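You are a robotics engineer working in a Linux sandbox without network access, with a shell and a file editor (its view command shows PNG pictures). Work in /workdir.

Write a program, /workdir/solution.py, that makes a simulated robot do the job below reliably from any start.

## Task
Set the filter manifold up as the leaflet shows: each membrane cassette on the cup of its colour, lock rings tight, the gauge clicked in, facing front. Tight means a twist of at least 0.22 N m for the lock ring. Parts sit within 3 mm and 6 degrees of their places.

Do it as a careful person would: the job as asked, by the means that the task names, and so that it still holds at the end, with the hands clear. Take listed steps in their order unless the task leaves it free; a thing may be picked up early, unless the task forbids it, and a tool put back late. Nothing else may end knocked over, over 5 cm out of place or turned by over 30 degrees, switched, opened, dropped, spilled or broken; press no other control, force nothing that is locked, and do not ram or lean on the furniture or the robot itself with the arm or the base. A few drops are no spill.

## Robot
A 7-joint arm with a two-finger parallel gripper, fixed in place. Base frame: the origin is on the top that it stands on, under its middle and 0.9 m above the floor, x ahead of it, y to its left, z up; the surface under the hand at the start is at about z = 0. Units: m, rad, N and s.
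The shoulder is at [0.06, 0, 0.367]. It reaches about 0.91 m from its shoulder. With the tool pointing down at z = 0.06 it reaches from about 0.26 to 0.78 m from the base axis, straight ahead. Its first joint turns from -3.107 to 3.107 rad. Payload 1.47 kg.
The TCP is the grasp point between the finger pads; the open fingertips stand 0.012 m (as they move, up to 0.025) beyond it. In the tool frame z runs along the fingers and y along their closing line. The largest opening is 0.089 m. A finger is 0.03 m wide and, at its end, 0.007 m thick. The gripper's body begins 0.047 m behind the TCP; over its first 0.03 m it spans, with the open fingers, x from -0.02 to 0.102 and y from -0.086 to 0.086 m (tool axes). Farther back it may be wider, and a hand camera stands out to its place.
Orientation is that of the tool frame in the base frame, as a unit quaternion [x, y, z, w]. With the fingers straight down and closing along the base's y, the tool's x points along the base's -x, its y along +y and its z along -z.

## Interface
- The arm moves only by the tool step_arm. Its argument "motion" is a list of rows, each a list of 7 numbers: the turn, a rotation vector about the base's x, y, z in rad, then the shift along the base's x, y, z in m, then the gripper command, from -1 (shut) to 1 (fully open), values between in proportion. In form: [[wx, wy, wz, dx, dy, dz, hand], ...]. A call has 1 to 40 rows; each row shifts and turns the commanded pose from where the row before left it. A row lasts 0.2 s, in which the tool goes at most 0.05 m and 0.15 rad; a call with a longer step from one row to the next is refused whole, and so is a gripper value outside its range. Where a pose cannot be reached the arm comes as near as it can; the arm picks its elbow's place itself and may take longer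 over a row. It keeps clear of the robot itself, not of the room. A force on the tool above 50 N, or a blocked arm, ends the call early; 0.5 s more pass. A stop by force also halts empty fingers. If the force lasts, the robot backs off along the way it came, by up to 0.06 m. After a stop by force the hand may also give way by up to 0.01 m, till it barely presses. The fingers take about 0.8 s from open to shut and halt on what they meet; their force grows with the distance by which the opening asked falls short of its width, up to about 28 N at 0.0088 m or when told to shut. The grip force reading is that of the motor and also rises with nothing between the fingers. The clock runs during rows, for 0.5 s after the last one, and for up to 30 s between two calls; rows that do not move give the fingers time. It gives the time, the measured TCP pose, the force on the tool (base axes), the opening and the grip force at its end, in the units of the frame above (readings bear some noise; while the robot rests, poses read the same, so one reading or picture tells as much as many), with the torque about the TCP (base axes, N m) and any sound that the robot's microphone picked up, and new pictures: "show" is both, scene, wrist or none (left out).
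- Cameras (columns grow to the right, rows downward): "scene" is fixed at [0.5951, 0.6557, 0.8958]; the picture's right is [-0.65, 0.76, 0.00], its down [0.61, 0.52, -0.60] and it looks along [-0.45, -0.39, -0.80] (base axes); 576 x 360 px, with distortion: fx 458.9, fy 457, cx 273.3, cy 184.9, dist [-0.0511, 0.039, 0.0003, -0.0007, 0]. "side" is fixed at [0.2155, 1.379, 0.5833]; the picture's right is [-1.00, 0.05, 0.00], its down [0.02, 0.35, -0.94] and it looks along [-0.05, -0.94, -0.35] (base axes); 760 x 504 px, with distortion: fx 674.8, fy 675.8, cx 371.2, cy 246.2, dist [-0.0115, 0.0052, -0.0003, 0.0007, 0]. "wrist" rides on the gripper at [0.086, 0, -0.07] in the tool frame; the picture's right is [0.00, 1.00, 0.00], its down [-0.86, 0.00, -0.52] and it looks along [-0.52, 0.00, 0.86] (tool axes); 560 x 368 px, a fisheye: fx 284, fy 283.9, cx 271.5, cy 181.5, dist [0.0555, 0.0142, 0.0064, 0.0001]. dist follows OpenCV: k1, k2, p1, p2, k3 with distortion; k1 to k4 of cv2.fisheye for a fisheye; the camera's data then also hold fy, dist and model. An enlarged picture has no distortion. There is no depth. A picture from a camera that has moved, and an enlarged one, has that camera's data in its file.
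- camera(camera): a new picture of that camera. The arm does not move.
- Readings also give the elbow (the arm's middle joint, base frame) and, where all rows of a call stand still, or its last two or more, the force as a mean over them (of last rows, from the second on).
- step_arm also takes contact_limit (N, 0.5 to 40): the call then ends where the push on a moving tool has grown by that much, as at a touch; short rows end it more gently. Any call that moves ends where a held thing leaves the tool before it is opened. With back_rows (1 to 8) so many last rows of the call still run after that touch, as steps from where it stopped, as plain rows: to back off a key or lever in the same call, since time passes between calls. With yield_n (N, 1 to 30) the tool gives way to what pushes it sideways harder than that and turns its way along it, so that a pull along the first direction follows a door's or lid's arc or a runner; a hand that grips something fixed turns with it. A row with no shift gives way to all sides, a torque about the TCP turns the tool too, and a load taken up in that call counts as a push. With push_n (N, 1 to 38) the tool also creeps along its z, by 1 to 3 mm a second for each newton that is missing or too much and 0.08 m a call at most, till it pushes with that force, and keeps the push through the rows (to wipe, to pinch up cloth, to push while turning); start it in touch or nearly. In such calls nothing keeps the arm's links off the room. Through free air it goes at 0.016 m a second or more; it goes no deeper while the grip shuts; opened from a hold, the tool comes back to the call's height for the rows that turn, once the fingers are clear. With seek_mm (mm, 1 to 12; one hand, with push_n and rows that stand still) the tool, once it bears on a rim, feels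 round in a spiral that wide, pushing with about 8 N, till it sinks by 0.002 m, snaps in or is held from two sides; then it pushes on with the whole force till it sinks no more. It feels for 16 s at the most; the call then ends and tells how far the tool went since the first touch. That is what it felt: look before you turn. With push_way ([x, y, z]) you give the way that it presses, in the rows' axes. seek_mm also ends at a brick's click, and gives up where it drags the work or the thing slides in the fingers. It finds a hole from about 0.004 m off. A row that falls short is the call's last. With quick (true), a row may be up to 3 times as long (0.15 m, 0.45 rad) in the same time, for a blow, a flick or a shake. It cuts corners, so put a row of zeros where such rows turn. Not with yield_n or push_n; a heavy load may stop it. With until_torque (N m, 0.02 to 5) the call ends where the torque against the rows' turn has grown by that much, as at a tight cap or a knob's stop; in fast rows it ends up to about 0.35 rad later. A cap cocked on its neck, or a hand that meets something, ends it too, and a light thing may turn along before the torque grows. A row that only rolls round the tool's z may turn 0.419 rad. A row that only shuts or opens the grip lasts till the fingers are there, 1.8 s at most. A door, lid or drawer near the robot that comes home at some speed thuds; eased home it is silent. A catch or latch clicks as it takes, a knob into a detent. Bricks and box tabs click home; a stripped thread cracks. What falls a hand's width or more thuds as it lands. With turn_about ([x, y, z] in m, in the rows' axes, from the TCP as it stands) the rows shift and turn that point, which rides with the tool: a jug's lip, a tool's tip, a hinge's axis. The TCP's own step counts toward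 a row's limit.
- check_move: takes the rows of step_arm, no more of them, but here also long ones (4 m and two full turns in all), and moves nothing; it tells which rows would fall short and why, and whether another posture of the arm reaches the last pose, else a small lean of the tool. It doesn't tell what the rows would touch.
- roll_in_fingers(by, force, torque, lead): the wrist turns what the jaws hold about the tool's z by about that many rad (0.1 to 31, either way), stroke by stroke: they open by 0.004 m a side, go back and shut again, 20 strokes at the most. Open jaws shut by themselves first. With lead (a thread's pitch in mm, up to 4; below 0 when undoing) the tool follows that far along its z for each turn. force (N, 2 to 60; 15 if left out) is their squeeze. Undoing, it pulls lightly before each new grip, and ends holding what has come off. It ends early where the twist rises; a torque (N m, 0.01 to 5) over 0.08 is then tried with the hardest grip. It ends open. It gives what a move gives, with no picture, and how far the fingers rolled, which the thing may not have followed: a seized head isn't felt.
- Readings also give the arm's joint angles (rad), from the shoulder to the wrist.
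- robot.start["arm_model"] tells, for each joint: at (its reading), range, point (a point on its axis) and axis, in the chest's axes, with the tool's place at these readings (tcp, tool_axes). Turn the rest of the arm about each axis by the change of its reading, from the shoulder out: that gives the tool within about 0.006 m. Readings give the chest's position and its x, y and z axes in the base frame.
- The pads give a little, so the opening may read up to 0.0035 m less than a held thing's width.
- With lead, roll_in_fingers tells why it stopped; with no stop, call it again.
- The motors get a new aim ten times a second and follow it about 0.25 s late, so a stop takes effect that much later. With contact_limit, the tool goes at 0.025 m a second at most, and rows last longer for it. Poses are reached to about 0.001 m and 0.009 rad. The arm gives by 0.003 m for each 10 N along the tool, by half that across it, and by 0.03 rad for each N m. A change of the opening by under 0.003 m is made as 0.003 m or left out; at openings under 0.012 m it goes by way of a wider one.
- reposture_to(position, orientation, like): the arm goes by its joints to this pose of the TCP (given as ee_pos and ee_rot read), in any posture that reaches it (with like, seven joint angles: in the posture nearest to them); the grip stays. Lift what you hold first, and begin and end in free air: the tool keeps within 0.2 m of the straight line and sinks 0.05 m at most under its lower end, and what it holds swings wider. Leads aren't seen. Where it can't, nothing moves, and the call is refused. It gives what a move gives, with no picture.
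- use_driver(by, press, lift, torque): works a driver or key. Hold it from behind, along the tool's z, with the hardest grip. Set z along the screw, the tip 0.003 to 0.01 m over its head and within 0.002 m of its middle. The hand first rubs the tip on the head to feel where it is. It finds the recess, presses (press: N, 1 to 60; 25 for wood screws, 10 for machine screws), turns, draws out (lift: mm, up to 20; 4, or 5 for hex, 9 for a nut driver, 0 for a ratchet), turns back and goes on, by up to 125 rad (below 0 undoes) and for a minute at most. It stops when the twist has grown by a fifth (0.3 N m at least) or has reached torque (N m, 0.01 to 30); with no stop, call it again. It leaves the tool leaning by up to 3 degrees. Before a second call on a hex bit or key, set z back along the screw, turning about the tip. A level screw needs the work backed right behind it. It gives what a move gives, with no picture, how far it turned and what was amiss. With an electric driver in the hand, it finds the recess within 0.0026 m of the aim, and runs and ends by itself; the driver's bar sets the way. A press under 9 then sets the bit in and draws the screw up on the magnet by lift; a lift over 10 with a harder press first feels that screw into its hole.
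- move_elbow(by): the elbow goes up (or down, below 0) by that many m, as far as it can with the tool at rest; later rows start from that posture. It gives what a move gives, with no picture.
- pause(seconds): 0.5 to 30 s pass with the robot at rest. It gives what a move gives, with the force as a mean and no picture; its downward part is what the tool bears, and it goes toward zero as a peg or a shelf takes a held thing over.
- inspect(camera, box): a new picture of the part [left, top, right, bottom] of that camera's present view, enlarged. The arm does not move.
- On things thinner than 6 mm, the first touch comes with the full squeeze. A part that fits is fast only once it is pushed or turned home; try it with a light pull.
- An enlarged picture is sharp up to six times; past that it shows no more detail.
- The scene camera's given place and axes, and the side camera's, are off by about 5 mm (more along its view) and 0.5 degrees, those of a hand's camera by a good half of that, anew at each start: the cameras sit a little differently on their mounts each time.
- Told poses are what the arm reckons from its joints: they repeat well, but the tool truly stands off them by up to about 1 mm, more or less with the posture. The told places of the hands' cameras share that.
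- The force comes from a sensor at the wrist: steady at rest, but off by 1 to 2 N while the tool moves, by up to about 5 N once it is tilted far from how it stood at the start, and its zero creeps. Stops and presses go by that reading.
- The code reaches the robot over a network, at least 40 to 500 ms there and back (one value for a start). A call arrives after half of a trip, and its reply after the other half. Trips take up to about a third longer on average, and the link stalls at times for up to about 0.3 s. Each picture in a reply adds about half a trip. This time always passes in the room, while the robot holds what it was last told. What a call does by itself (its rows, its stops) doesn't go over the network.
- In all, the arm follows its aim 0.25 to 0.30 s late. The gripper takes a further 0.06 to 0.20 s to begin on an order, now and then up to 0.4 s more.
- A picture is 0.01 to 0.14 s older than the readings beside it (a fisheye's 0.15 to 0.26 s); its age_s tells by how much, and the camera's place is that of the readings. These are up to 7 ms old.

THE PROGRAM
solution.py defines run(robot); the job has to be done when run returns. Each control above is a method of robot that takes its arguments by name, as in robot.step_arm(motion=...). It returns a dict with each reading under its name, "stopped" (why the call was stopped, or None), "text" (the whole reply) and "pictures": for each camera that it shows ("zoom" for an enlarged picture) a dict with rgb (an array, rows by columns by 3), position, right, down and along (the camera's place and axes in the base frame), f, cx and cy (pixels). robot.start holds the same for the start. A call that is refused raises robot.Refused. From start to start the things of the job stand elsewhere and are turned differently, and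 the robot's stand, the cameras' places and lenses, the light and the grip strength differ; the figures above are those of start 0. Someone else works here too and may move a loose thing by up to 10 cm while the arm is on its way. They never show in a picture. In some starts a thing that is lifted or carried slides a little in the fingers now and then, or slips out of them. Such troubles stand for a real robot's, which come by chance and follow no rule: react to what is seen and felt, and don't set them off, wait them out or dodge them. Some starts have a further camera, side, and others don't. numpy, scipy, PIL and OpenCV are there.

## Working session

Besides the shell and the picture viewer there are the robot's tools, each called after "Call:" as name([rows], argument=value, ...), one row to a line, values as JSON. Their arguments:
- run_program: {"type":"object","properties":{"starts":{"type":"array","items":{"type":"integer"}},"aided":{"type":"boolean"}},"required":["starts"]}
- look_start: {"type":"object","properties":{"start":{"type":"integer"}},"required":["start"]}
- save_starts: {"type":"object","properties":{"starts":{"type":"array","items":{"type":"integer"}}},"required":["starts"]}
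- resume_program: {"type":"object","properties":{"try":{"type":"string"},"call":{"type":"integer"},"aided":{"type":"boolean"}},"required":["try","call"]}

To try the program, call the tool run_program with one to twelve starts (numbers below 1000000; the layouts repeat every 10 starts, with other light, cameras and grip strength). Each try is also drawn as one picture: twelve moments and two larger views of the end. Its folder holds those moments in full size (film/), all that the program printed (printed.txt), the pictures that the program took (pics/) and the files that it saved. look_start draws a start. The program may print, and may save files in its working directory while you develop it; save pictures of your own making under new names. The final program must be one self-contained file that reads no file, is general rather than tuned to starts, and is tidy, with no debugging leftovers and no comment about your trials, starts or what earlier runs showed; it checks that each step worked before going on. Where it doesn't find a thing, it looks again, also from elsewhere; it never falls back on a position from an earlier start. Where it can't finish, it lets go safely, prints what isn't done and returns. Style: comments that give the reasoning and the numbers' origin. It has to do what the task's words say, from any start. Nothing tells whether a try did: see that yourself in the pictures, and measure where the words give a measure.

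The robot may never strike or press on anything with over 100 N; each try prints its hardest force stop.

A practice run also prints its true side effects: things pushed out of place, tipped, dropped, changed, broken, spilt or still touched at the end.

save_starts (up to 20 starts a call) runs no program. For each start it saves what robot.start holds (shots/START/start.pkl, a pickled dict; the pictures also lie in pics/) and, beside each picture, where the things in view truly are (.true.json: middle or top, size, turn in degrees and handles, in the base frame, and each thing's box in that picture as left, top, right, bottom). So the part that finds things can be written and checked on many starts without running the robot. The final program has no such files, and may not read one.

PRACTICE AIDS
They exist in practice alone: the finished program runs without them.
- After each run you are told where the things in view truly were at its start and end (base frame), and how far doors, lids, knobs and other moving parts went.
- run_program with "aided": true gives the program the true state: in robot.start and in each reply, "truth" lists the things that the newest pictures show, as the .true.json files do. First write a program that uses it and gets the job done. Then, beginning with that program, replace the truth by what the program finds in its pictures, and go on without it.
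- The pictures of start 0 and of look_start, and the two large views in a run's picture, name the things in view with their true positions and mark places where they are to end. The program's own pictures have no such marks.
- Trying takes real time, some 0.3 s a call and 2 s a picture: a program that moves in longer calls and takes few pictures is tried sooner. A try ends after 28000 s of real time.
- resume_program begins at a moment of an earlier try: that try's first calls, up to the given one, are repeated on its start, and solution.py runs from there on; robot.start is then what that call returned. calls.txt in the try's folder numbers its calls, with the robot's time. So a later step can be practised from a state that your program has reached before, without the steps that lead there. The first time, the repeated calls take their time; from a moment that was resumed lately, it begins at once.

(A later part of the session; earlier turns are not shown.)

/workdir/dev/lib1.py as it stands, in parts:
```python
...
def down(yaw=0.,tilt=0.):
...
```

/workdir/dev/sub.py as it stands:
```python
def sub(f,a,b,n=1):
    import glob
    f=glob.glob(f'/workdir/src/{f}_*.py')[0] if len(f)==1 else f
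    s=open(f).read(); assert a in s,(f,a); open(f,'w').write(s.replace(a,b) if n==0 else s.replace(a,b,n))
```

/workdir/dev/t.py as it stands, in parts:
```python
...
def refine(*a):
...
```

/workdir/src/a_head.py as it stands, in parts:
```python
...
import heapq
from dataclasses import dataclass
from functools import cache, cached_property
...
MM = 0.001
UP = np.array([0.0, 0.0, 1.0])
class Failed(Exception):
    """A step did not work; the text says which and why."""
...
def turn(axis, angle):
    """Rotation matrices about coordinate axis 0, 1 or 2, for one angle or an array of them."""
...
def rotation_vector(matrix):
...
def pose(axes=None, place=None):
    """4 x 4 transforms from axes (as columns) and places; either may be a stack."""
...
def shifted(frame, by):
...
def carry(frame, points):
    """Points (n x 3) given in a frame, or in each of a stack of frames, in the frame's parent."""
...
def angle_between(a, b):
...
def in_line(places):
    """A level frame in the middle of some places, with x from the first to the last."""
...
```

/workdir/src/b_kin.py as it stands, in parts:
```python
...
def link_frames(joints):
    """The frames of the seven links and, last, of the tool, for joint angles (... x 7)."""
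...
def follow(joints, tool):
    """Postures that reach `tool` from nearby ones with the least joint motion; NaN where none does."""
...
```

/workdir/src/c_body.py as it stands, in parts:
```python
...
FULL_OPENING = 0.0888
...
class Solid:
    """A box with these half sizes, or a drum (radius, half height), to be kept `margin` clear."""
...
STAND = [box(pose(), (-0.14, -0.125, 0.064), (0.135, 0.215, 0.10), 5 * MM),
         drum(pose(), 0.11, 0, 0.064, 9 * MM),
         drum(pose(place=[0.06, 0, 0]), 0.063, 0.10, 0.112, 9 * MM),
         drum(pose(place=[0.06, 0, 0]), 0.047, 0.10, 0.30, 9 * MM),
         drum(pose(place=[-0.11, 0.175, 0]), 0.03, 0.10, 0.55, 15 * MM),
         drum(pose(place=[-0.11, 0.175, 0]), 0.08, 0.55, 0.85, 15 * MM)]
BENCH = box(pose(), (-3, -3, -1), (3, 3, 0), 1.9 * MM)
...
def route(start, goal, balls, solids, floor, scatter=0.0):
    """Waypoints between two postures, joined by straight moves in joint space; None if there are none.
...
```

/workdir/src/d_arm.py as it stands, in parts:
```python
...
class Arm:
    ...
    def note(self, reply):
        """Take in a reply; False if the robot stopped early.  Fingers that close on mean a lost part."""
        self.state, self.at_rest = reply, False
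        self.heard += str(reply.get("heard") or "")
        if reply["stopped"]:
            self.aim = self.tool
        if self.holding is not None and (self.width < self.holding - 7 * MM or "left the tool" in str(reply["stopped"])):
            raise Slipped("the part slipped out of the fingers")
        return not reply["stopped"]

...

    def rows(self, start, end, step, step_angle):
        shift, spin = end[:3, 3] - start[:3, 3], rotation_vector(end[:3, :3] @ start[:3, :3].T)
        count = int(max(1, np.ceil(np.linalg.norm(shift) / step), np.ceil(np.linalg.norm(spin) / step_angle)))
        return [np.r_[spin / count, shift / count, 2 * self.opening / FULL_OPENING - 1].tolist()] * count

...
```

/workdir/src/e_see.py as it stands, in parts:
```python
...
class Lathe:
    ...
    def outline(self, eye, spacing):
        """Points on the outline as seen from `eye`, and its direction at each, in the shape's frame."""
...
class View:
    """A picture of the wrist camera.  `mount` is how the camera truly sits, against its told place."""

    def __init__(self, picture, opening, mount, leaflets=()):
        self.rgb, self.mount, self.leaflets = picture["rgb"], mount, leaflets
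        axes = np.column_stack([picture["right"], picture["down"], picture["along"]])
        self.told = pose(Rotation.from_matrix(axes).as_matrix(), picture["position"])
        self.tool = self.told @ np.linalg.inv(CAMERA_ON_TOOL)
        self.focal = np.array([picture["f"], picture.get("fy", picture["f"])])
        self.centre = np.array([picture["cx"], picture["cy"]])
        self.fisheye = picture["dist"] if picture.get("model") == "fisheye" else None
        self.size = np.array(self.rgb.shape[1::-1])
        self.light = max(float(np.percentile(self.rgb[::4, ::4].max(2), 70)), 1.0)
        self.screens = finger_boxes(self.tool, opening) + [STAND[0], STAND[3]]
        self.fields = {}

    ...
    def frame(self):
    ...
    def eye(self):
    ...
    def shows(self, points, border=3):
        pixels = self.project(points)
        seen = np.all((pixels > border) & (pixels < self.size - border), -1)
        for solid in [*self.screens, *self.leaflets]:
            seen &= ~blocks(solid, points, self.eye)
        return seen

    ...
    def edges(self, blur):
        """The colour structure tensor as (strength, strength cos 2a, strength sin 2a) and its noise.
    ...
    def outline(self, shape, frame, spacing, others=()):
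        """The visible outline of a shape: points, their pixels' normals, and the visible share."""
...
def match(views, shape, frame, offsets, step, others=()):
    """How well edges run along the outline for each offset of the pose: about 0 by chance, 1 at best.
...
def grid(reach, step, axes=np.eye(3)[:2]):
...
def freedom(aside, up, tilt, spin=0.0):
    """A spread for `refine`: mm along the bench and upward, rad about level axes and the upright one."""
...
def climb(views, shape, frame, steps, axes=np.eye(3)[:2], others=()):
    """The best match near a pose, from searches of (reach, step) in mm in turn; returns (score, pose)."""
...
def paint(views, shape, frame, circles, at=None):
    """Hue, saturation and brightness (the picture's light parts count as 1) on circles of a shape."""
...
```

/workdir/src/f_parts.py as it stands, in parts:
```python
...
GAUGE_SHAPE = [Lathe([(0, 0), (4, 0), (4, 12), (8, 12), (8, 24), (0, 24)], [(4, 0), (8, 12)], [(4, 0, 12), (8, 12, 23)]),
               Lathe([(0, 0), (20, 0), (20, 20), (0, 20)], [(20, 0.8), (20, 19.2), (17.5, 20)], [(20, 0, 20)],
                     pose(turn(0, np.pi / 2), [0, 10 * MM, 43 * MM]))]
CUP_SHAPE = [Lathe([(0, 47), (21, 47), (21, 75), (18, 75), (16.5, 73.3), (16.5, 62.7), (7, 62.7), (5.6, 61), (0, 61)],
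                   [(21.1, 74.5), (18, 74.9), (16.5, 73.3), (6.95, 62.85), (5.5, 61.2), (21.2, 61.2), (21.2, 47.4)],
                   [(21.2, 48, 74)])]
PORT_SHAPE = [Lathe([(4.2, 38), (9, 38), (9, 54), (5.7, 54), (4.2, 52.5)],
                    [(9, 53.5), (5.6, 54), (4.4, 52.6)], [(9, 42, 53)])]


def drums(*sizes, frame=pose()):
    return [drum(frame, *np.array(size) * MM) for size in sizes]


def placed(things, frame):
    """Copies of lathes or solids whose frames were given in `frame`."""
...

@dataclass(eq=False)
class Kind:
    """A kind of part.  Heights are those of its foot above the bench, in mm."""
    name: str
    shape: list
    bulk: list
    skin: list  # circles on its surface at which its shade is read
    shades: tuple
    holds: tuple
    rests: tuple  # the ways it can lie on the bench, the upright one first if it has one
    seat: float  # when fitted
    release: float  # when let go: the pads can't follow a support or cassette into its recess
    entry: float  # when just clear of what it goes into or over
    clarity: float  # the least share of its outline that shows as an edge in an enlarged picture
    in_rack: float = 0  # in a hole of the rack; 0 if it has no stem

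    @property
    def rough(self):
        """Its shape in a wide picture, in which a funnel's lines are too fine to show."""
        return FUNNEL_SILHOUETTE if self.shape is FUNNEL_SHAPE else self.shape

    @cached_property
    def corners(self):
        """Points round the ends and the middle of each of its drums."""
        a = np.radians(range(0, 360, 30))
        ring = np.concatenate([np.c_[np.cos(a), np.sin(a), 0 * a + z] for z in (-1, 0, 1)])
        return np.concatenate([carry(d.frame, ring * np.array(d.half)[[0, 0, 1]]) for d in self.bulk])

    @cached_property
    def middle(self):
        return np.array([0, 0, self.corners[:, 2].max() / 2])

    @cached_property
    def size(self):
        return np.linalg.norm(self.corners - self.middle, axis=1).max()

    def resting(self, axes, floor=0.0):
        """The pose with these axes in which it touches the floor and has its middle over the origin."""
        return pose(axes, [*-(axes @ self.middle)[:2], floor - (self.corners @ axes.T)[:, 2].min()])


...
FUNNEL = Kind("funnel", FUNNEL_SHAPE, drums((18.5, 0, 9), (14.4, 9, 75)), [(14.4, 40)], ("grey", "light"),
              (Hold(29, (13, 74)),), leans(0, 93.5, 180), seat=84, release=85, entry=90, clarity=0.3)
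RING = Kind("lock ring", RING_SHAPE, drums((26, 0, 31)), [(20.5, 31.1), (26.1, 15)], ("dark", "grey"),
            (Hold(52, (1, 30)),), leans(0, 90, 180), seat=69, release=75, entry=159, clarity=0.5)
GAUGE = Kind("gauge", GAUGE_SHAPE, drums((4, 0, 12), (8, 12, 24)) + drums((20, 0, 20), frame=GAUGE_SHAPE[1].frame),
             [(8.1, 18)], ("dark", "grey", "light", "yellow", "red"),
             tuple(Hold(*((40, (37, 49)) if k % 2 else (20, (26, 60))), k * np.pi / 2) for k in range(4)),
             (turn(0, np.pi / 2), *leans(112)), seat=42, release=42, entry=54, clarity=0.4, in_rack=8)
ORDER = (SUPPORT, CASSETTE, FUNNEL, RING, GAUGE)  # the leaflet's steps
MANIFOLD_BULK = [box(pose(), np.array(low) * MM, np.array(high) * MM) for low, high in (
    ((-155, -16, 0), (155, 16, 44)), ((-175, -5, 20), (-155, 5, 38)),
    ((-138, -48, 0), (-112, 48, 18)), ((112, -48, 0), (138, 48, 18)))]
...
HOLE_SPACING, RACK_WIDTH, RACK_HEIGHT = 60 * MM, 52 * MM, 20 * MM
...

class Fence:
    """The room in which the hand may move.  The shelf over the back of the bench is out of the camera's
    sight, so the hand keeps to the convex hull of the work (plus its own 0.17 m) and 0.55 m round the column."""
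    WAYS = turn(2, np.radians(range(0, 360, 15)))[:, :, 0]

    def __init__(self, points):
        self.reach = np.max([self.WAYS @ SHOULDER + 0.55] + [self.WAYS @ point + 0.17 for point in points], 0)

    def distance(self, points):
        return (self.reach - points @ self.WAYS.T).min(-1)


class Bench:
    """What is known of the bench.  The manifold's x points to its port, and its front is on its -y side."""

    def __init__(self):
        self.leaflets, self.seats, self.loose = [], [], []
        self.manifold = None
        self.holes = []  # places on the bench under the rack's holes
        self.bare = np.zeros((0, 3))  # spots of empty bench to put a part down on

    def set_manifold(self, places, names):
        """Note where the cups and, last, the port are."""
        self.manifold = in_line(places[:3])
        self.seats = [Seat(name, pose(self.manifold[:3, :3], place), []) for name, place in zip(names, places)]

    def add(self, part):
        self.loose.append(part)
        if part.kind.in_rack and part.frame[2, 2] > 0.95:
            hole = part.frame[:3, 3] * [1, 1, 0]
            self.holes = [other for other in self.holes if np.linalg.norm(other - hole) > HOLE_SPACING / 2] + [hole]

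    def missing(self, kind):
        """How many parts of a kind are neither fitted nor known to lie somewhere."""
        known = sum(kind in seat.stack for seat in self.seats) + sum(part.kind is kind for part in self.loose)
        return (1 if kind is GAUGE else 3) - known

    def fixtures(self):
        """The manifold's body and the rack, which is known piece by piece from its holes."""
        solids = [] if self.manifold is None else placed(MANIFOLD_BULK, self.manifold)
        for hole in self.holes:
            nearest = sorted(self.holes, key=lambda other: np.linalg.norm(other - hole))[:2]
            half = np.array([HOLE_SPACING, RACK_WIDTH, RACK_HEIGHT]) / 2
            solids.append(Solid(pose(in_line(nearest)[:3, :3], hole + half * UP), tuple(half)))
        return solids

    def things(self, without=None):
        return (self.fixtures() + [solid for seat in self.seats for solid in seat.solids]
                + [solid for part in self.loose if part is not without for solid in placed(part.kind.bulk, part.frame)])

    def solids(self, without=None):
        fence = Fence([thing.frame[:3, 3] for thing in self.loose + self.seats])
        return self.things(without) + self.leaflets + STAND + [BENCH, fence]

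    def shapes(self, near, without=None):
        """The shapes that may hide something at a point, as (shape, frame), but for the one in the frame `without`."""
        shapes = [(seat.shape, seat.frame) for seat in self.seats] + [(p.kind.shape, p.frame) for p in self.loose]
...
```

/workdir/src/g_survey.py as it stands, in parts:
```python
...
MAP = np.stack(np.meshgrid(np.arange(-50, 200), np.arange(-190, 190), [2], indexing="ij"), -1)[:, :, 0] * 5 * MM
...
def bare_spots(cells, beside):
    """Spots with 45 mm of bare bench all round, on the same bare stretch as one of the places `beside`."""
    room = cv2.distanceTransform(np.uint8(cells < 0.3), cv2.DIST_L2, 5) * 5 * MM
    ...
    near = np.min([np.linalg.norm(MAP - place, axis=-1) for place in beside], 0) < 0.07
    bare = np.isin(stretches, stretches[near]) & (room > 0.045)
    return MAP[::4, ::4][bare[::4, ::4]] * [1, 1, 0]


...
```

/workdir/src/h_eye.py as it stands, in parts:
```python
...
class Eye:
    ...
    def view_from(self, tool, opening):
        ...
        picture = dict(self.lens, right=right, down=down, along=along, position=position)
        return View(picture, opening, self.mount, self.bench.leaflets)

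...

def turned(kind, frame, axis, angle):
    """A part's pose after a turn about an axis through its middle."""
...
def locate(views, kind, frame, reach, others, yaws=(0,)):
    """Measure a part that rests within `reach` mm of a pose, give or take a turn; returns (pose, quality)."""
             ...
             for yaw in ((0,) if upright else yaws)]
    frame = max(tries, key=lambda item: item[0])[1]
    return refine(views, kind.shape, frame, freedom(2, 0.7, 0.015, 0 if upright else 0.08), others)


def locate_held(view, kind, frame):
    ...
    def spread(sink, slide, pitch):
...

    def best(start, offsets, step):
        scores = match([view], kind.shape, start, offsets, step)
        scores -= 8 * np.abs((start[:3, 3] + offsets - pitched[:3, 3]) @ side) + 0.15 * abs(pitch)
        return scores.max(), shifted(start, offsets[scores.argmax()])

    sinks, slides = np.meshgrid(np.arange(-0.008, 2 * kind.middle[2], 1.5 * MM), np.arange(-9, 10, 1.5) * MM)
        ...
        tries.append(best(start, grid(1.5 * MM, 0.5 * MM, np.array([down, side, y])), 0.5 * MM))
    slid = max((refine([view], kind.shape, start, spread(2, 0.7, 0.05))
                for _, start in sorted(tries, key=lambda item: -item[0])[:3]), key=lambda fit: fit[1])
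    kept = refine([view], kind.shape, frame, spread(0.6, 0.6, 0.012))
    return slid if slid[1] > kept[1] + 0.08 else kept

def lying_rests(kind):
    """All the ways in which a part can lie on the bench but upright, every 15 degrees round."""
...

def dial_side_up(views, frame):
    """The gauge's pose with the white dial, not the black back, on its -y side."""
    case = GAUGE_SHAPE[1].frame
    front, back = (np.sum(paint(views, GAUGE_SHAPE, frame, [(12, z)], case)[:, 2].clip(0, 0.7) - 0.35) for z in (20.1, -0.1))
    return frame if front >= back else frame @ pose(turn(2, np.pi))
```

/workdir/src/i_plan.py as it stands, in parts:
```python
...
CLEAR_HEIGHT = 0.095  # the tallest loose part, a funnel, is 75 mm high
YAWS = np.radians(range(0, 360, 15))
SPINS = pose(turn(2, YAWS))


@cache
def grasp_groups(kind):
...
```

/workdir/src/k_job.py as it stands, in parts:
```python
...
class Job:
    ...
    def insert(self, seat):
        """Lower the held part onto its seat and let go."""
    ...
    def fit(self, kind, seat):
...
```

View /workdir/dev/v.png

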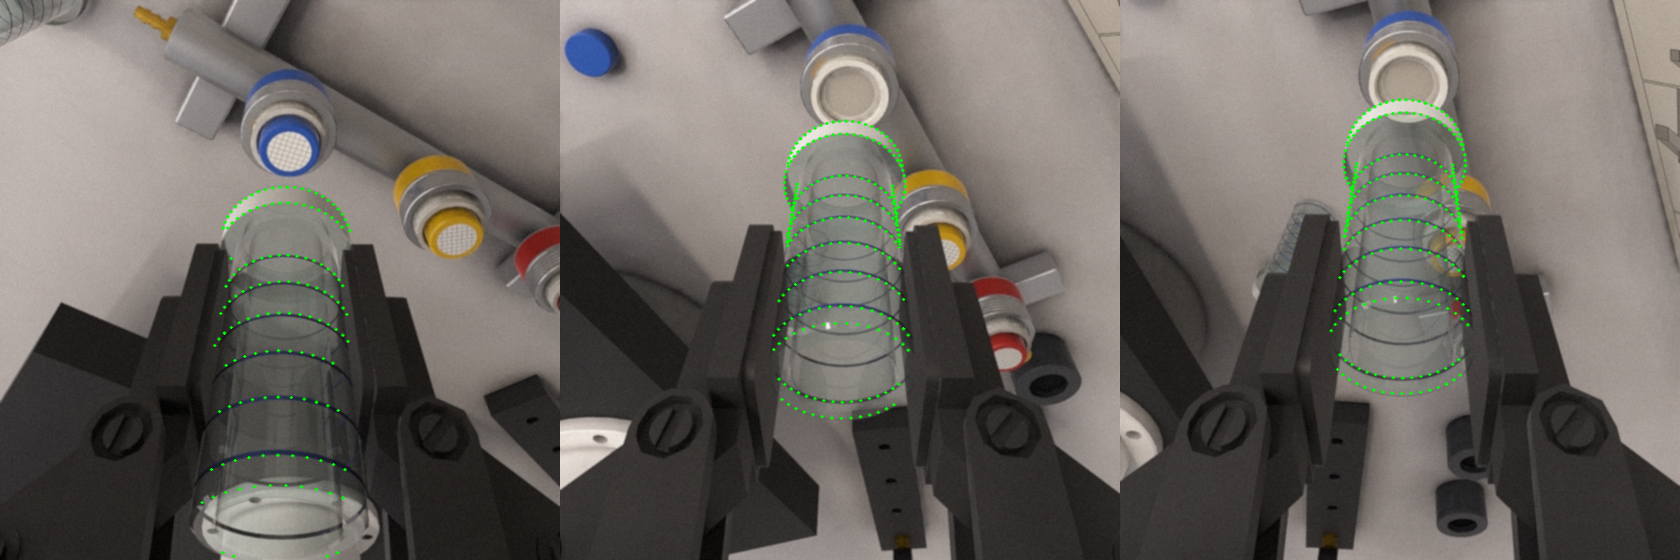

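```bash
cd /workdir && cp -r src /tmp/src_v1 && python - <<'E'
import sys,re; sys.path.insert(0,'dev'); from sub import sub
def cut(f,a,b,new):
    import glob; f=glob.glob(f'src/{f}_*.py')[0]; s=open(f).read(); i=s.index(a); j=s.index(b,i) if b else len(s); open(f,'w').write(s[:i]+new+s[j:])
# ---- arm
sub('d','''        if self.holding is not None and (self.width < self.holding - 7 * MM or "left the tool" in str(reply["stopped"])):
''','''        if self.holding and (self.width < self.holding - 7 * MM or "left the tool" in str(reply["stopped"])):
''')
cut('d','    def rows(',None,'''    def rows(self, targets, step=np.inf, step_angle=np.inf):
        rows = []
        for start, end in zip([self.aim, *targets], targets):
            shift, spin = end[:3, 3] - start[:3, 3], rotation_vector(end[:3, :3] @ start[:3, :3].T)
            count = int(max(1, np.ceil(np.linalg.norm(shift) / step), np.ceil(np.linalg.norm(spin) / step_angle)))
            rows += [np.r_[spin / count, shift / count, 2 * self.opening / FULL_OPENING - 1].tolist()] * count
        return rows

    def move(self, *targets, step=0.03, step_angle=0.14, **limits):
        """Go straight through some poses, in rows of at most these steps; False if the robot stopped on the way."""
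        rows, self.aim = self.rows(targets, step, step_angle), targets[-1]
        return all(self.note(self.robot.step_arm(motion=rows[i:i + 40], **limits)) for i in range(0, len(rows), 40))

    def grip(self, opening):
        self.opening = float(np.clip(opening, 0, FULL_OPENING))
        self.move(self.aim)

    def reaches(self, targets):
        """Whether the controller can go straight through these poses from the present posture."""
        return "would fall short" not in self.robot.check_move(motion=self.rows(targets))["text"]

    def repose(self, joints):
        """Go to a posture by the joints; False if the controller refuses, as it may with a flipped wrist."""
        tool = link_frames(joints)[-1]
        try:
            reply = self.robot.reposture_to(position=tool[:3, 3].tolist(), like=joints.tolist(),
                                            orientation=Rotation.from_matrix(tool[:3, :3]).as_quat().tolist())
        except self.robot.Refused:
            return False
        self.aim = tool
        if not self.note(reply):
            raise Failed("the arm was stopped on its way")
        return True

    def glide(self, joints, leeway):
        """Take the tool the same way by plain rows, which is gentler.  The controller then places the elbow
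        itself, so this is done only where following the tool leads to within `leeway` of the posture."""
        count = int((np.abs(joints - self.joints) / np.r_[[0.2] * 6, 0.4]).max()) + 1
        tools, followed = link_frames(np.linspace(self.joints, joints, count + 1)[1:])[-1], self.joints
        for tool in tools:
            followed = follow(np.nan_to_num(followed), tool)
        if not (np.abs(followed - joints).max() < leeway and self.reaches(tools)):
            return False
        if not self.move(*tools):
            raise Failed("the arm was stopped on its way")
        return True

    def pass_through(self, waypoint):
        """Go straight to a posture; a part is carried gently, so that it isn't flung far if it slips.

        The controller does not see the room, so it gets legs so short that they leave it no choice of its own.
        """
        if self.holding and self.glide(waypoint, 0.5) and np.abs(waypoint - self.joints).max() < 0.35:
            return True
        legs = int((np.abs(waypoint - self.joints) / [1.2, 0.8, 1.2, 0.8, 1.6, 1.2, 6.2]).max()) + 1
        return all(self.repose(joints) or self.glide(joints, 1.0)
                   for joints in np.linspace(self.joints, waypoint, legs + 1)[1:])

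    def travel(self, goal, balls, solids, floor):
        """Go to a posture round the solids; False if there is no way or the robot would not take it."""
        for scatter in (0, 0.2, 0.4):
            waypoints = route(self.joints, goal, balls, solids, floor, scatter)
            if waypoints and all(self.pass_through(waypoint) for waypoint in waypoints):
                return True
        return False
''')
# ---- view screens
sub('e','def __init__(self, picture, opening, mount, leaflets=()):\n        self.rgb, self.mount, self.leaflets = picture["rgb"], mount, leaflets','def __init__(self, picture, opening, mount, screens=()):\n        self.rgb, self.mount, self.screens = picture["rgb"], mount, screens')
sub('e','self.screens = finger_boxes','self.robot_parts = finger_boxes')
sub('e','[*self.screens, *self.leaflets]','[*self.robot_parts, *self.screens]')
sub('e','''"""A picture of the wrist camera.  `mount` is how the camera truly sits, against its told place."""''','''"""A picture of the wrist camera.  `mount` is how the camera truly sits, against its told place,
    and `screens` are the fixed things that block the view; both are kept up to date by their owners."""''')
sub('h','self.bench.leaflets','self.bench.screens',0)
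sub('h','''    def best(start, offsets, step):
        scores = match([view], kind.shape, start, offsets, step)
        scores -= 8 * np.abs((start[:3, 3] + offsets - pitched[:3, 3]) @ side) + 0.15 * abs(pitch)
        return scores.max(), shifted(start, offsets[scores.argmax()])
''','''    def unlikely(start, offsets):
        """What a pose gives up against others that look the same: 0.01 a mm sideways and 0.005 a degree."""
        moved = carry(start @ np.linalg.inv(frame), [pads])[0] + offsets - pads
        return 10 * np.abs(moved @ side) + 0.3 * angle_between(start[:3, 2], frame[:3, 2])

    def best(start, offsets, step):
        scores = match([view], kind.shape, start, offsets, step) - unlikely(start, offsets)
        return scores.max(), shifted(start, offsets[scores.argmax()])
''')
sub('h','''    slid = max((refine([view], kind.shape, start, spread(2, 0.7, 0.05))
                for _, start in sorted(tries, key=lambda item: -item[0])[:3]), key=lambda fit: fit[1])
''','''    fits = [refine([view], kind.shape, start, spread(2, 0.7, 0.05)) for start in foremost(tries, 3)]
    slid = max(fits, key=lambda fit: fit[1] - 2 * unlikely(fit[0], 0))
''')
sub('h','''def turned(kind''','''def foremost(tries, count):
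    """The poses of the best few of some (score, pose)."""
    return [frame for _, frame in sorted(tries, key=lambda item: -item[0])[:count]]


def turned(kind''')
sub('h','''    frame = max(tries, key=lambda item: item[0])[1]
    return refine(views, kind.shape, frame, freedom(2, 0.7, 0.015, 0 if upright else 0.08), others)
''','''    return refine(views, kind.shape, foremost(tries, 1)[0], freedom(2, 0.7, 0.015, 0 if upright else 0.08), others)


def likeliest(views, kind, fits, others):
    """Of some (pose, quality), the one that explains the most edges.  A cassette that is upside down
    shows all the outline that it has on an upright one too, so the share alone would not do."""
    return max(fits, key=lambda fit: (fit[1] - 0.4) * sum(
        len(view.outline(kind.shape, fit[0], 2 * MM, others)[0]) for view in views))


def locate_fallen(views, kind, middle, others):
    """Measure a part that rests on the bench in any way, near a point; returns (pose, quality)."""
    tries = [climb(views, kind.rough, shifted(rest, middle * [1, 1, 0]), [(14, 2)], others=others)
             for rest in kind.standing + kind.lying]
    fits = [locate(views, kind, start, 6, others, np.radians(range(-9, 10, 3))) for start in foremost(tries, 6)]
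    return likeliest(views, kind, fits, others)


def locate_askew(views, kind, middle, others):
    """Measure a part that leans on something, in two or more pictures; returns (pose, quality).

    The ways that its axis may point are tried so closely that its ends are never more than 3 mm off.
    """
    count = int(4 * np.pi * (kind.size / 0.005) ** 2)
    axes = turn(2, np.arange(count) * np.pi * (3 - np.sqrt(5))) @ turn(1, np.arccos(np.linspace(1, -1, count)))
    if kind is GAUGE:  # it stands in a hole or lies, but leans only a little
        axes = np.array([rest[:3, :3] for rest in kind.standing + kind.lying])
    starts = pose(axes, middle - axes @ kind.middle)
    fits = []
    for start in foremost([climb(views, kind.rough, start, [(15, 3)], np.eye(3), others) for start in starts], 8):
        tries = [climb(views, kind.shape, turned(kind, start, nudge, 1), [(3, 1)], np.eye(3), others)
                 for nudge in grid(0.002, 0.002, np.eye(3)) / kind.size]
        fits.append(refine(views, kind.shape, foremost(tries, 1)[0], freedom(2, 2, 0.08, 0.08), others))
    return likeliest(views, kind, fits, others)
''')
cut('h','def lying_rests',None,'''def dial_side_up(views, frame):
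    """The gauge's pose with the white dial, not the black back, on its -y side."""
    front, back = (np.sum(paint(views, GAUGE_SHAPE, frame, [(12, z)], GAUGE_SHAPE[1].frame)[:, 2].clip(0, 0.7) - 0.35)
                   for z in (20.1, -0.1))
    return frame if front >= back else frame @ pose(turn(2, np.pi))
''')
# ---- parts
sub('f','''        return pose(axes, [*-(axes @ self.middle)[:2], floor - (self.corners @ axes.T)[:, 2].min()])
''','''        return pose(axes, [*-(axes @ self.middle)[:2], -(self.corners @ axes.T)[:, 2].min()])

    @cached_property
    def standing(self):
        """The poses in which it stands upright over the origin, on the bench or in the rack."""
        return list(pose(turn(2, YAWS[:12] if len(self.holds) > 1 else [0]), self.in_rack * MM * UP))

    @cached_property
    def lying(self):
        """The other poses in which it can rest over the origin."""
        return [self.resting(turn(2, yaw) @ axes) for axes in self.rests if axes[2, 2] < 0.99
                for yaw in (YAWS if axes[2, 2] > -0.99 else [0])]
''')
sub('f','def resting(self, axes, floor=0.0):','def resting(self, axes):')
sub('f','touches the floor and','touches the bench and')
sub('f','def drums(','YAWS = np.radians(range(0, 360, 15))\nSPINS = pose(turn(2, YAWS))\n\n\ndef drums(')
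sub('f','[(9, 42, 53)])]\n\n\nYAWS','[(9, 42, 53)])]\nYAWS')
sub('i','YAWS = np.radians(range(0, 360, 15))\nSPINS = pose(turn(2, YAWS))\n','')
sub('f','entry=90, clarity=0.3','entry=90, clarity=0.38')
sub('f','seat=84, release=85','seat=83.5, release=84.5')
cut('f','@dataclass(eq=False)\nclass Seat','class Fence','''@dataclass(eq=False)
class Seat:
    """A cup (named by its colour) or the gauge's port, and the kinds of part that have been fitted on it."""
    name: str
    frame: np.ndarray
    stack: list = field(default_factory=list)
    fast: bool = False  # its ring is tight, or its gauge clicked in

    def place_of(self, height):
        return shifted(self.frame, height * MM * UP)

    def fitted(self, kind):
        """The pose of a part on it.  A ring rests on its thread until it is screwed down."""
        return self.place_of(kind.release if kind is RING and not self.fast else kind.seat)

    @property
    def span(self):
        """The heights between which it shows, with what is on it."""
        tops = [kind.seat * MM + 2 * kind.middle[2] for kind in self.stack]
        return (0.038, max([0.054, *tops])) if self.name == "port" else (0.047, max([0.075, *tops]))

    @property
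    def middle(self):
        return self.frame[:3, 3] + np.mean(self.span) * UP

    @property
    def size(self):
        return np.hypot(np.ptp(self.span) / 2, 0.021 if self.stack or self.name != "port" else 0.01)

    @property
    def shape(self):
        into = np.linalg.inv(self.frame)
        own = PORT_SHAPE if self.name == "port" else CUP_SHAPE
        return own + [lathe for kind in self.stack for lathe in placed(kind.shape, into @ self.fitted(kind))]

    @property
    def solids(self):
        own = drums((9, 40, 54) if self.name == "port" else (21.2, 40, 75), frame=self.frame)
        return own + [solid for kind in self.stack for solid in placed(kind.bulk, self.fitted(kind))]


''')
sub('a','from dataclasses import dataclass','from dataclasses import dataclass, field')
cut('f','class Bench:',None,'''class Bench:
    """What is known of the bench.  The manifold's x points to its port, and its front is on its -y side."""

    def __init__(self):
        self.leaflets, self.seats, self.loose = [], [], []
        self.holes = []  # places on the bench under the rack's holes
        self.places = []  # wherever a thing of the job is or has been
        self.fixtures = []  # the manifold's body and the rack
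        self.screens = []  # the fixtures and the leaflets
        self.bare = np.zeros((0, 4))  # spots of empty bench, with the room round each

    def update(self):
        """Work out the fixtures anew.  The rack is known piece by piece from its holes."""
        self.fixtures = placed(MANIFOLD_BULK, self.seats[1].frame) if self.seats else []
        for hole in self.holes:
            nearest = sorted(self.holes, key=lambda other: np.linalg.norm(other - hole))[:2]
            half = np.array([HOLE_SPACING, RACK_WIDTH, RACK_HEIGHT]) / 2
            self.fixtures.append(Solid(pose(in_line(nearest)[:3, :3], hole + half * UP), tuple(half)))
        self.screens[:] = self.fixtures + self.leaflets

    def set_manifold(self, places, names):
        """Note where the cups and, last, the port are."""
        known = {seat.name: seat for seat in self.seats}
        self.seats = [known.get(name) or Seat(name, pose()) for name in names]
        for seat, place in zip(self.seats, places):
            seat.frame = pose(in_line(places[:3])[:3, :3], place)
        self.places += list(places)
        self.update()

    def add(self, part):
        self.loose.append(part)
        self.places.append(part.middle)
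        hole = part.frame[:3, 3] * [1, 1, 0]
        if part.frame[2, 2] > 0.99 and abs(part.frame[2, 3] / MM - part.kind.in_rack) < 3 < part.kind.in_rack:
            self.holes = [other for other in self.holes if np.linalg.norm(other - hole) > HOLE_SPACING / 2] + [hole]
            self.update()

    def steps_left(self):
        """The (kind, seat) that are still to do, in the leaflet's order."""
        return [(kind, seat) for kind in ORDER for seat in (self.seats[3:] if kind is GAUGE else self.seats[:3])
                if kind not in seat.stack or kind in (RING, GAUGE) and not seat.fast]

    def missing(self, kind):
        """How many parts of a kind are neither fitted nor known to lie somewhere."""
        known = sum(kind in seat.stack for seat in self.seats) + sum(part.kind is kind for part in self.loose)
        return max((1 if kind is GAUGE else 3) - known, 0)

    def things(self, without=None):
        return (self.screens + [solid for seat in self.seats for solid in seat.solids]
                + [solid for part in self.loose if part is not without for solid in placed(part.kind.bulk, part.frame)])

    def solids(self, without=None):
        return self.things(without) + STAND + [BENCH, Fence(self.places)]

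    def shapes(self, near, without=None):
        """The (shape, frame) that may hide something at a point, but for the one in the frame `without`."""
        shapes = [(seat.shape, seat.frame) for seat in self.seats] + [(p.kind.shape, p.frame) for p in self.loose]
        return [(shape, frame) for shape, frame in shapes
                if frame is not without and np.linalg.norm((frame[:3, 3] - near)[:2]) < 0.11]
''')
sub('g','''    """Spots with 45 mm of bare bench all round, on the same bare stretch as one of the places `beside`."""''','''    """(x, y, 0, room) of spots with over 45 mm of bare bench all round.  The floor looks bare too,
    so they have to be on the same bare stretch as one of the places `beside`."""''')
sub('g','''    bare = np.isin(stretches, stretches[near]) & (room > 0.045)
    return MAP[::4, ::4][bare[::4, ::4]] * [1, 1, 0]''','''    bare = np.isin(stretches, stretches[near]) & (room > 0.045)
    return np.dstack([MAP * [1, 1, 0], room])[::4, ::4][bare[::4, ::4]]''')
E
python dev/held.py 030_start23 030_start26 2>&1 | tail -12
```

```text
030_start23 50 support [ 0.1 -0.6  0.8  0.5] q 0.74 prior off [-0.2  0.5  5.3] 0
030_start23 97 cassette [ 5.   0.8 -4.1 -2.7] q 0.58 prior off [-4.9  0.3 -3.7] 7
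030_start23 108 funnel [-0.   0.   0.9  0.6] q 0.60 prior off [ 0.   0.8 21.2] 0
030_start23 109 funnel [ 0.   0.1 -0.2  0.4] q 0.49 prior off [-0.1 -0.5 11.8] 0
030_start23 111 funnel [ 0.9 -0.5 -0.6 -0.7] q 0.46 prior off [0.4 1.4 8.6] 1
030_start23 113 funnel [ 1.5  0.4 -1.3 -0.4] q 0.51 prior off [ 0.2 -1.5 10.5] 1
030_start23 115 funnel [ 1.7 -0.4 -1.3 -0.4] q 0.56 prior off [-0.7 -1.5 -3. ] 1
030_start26 57 support [-1.1  0.3  1.1 -1.3] q 0.50 prior off [-0.3 -0.5  4.4] 3
support 13 [-0.1  0.4  0.6 -0.2 72.7] [ 0.7  0.5  0.4  0.8 10. ] 50.0
cassette 13 [ 0.9  0.3 -0.4 -0.3 88.8] [1.3 0.4 1.2 0.8 9.3] 58.0
funnel 15 [ 0.   0.3  0.2  0.1 61. ] [0.8 0.4 0.8 0.4 7.7] 46.0
22.11908197402954
```

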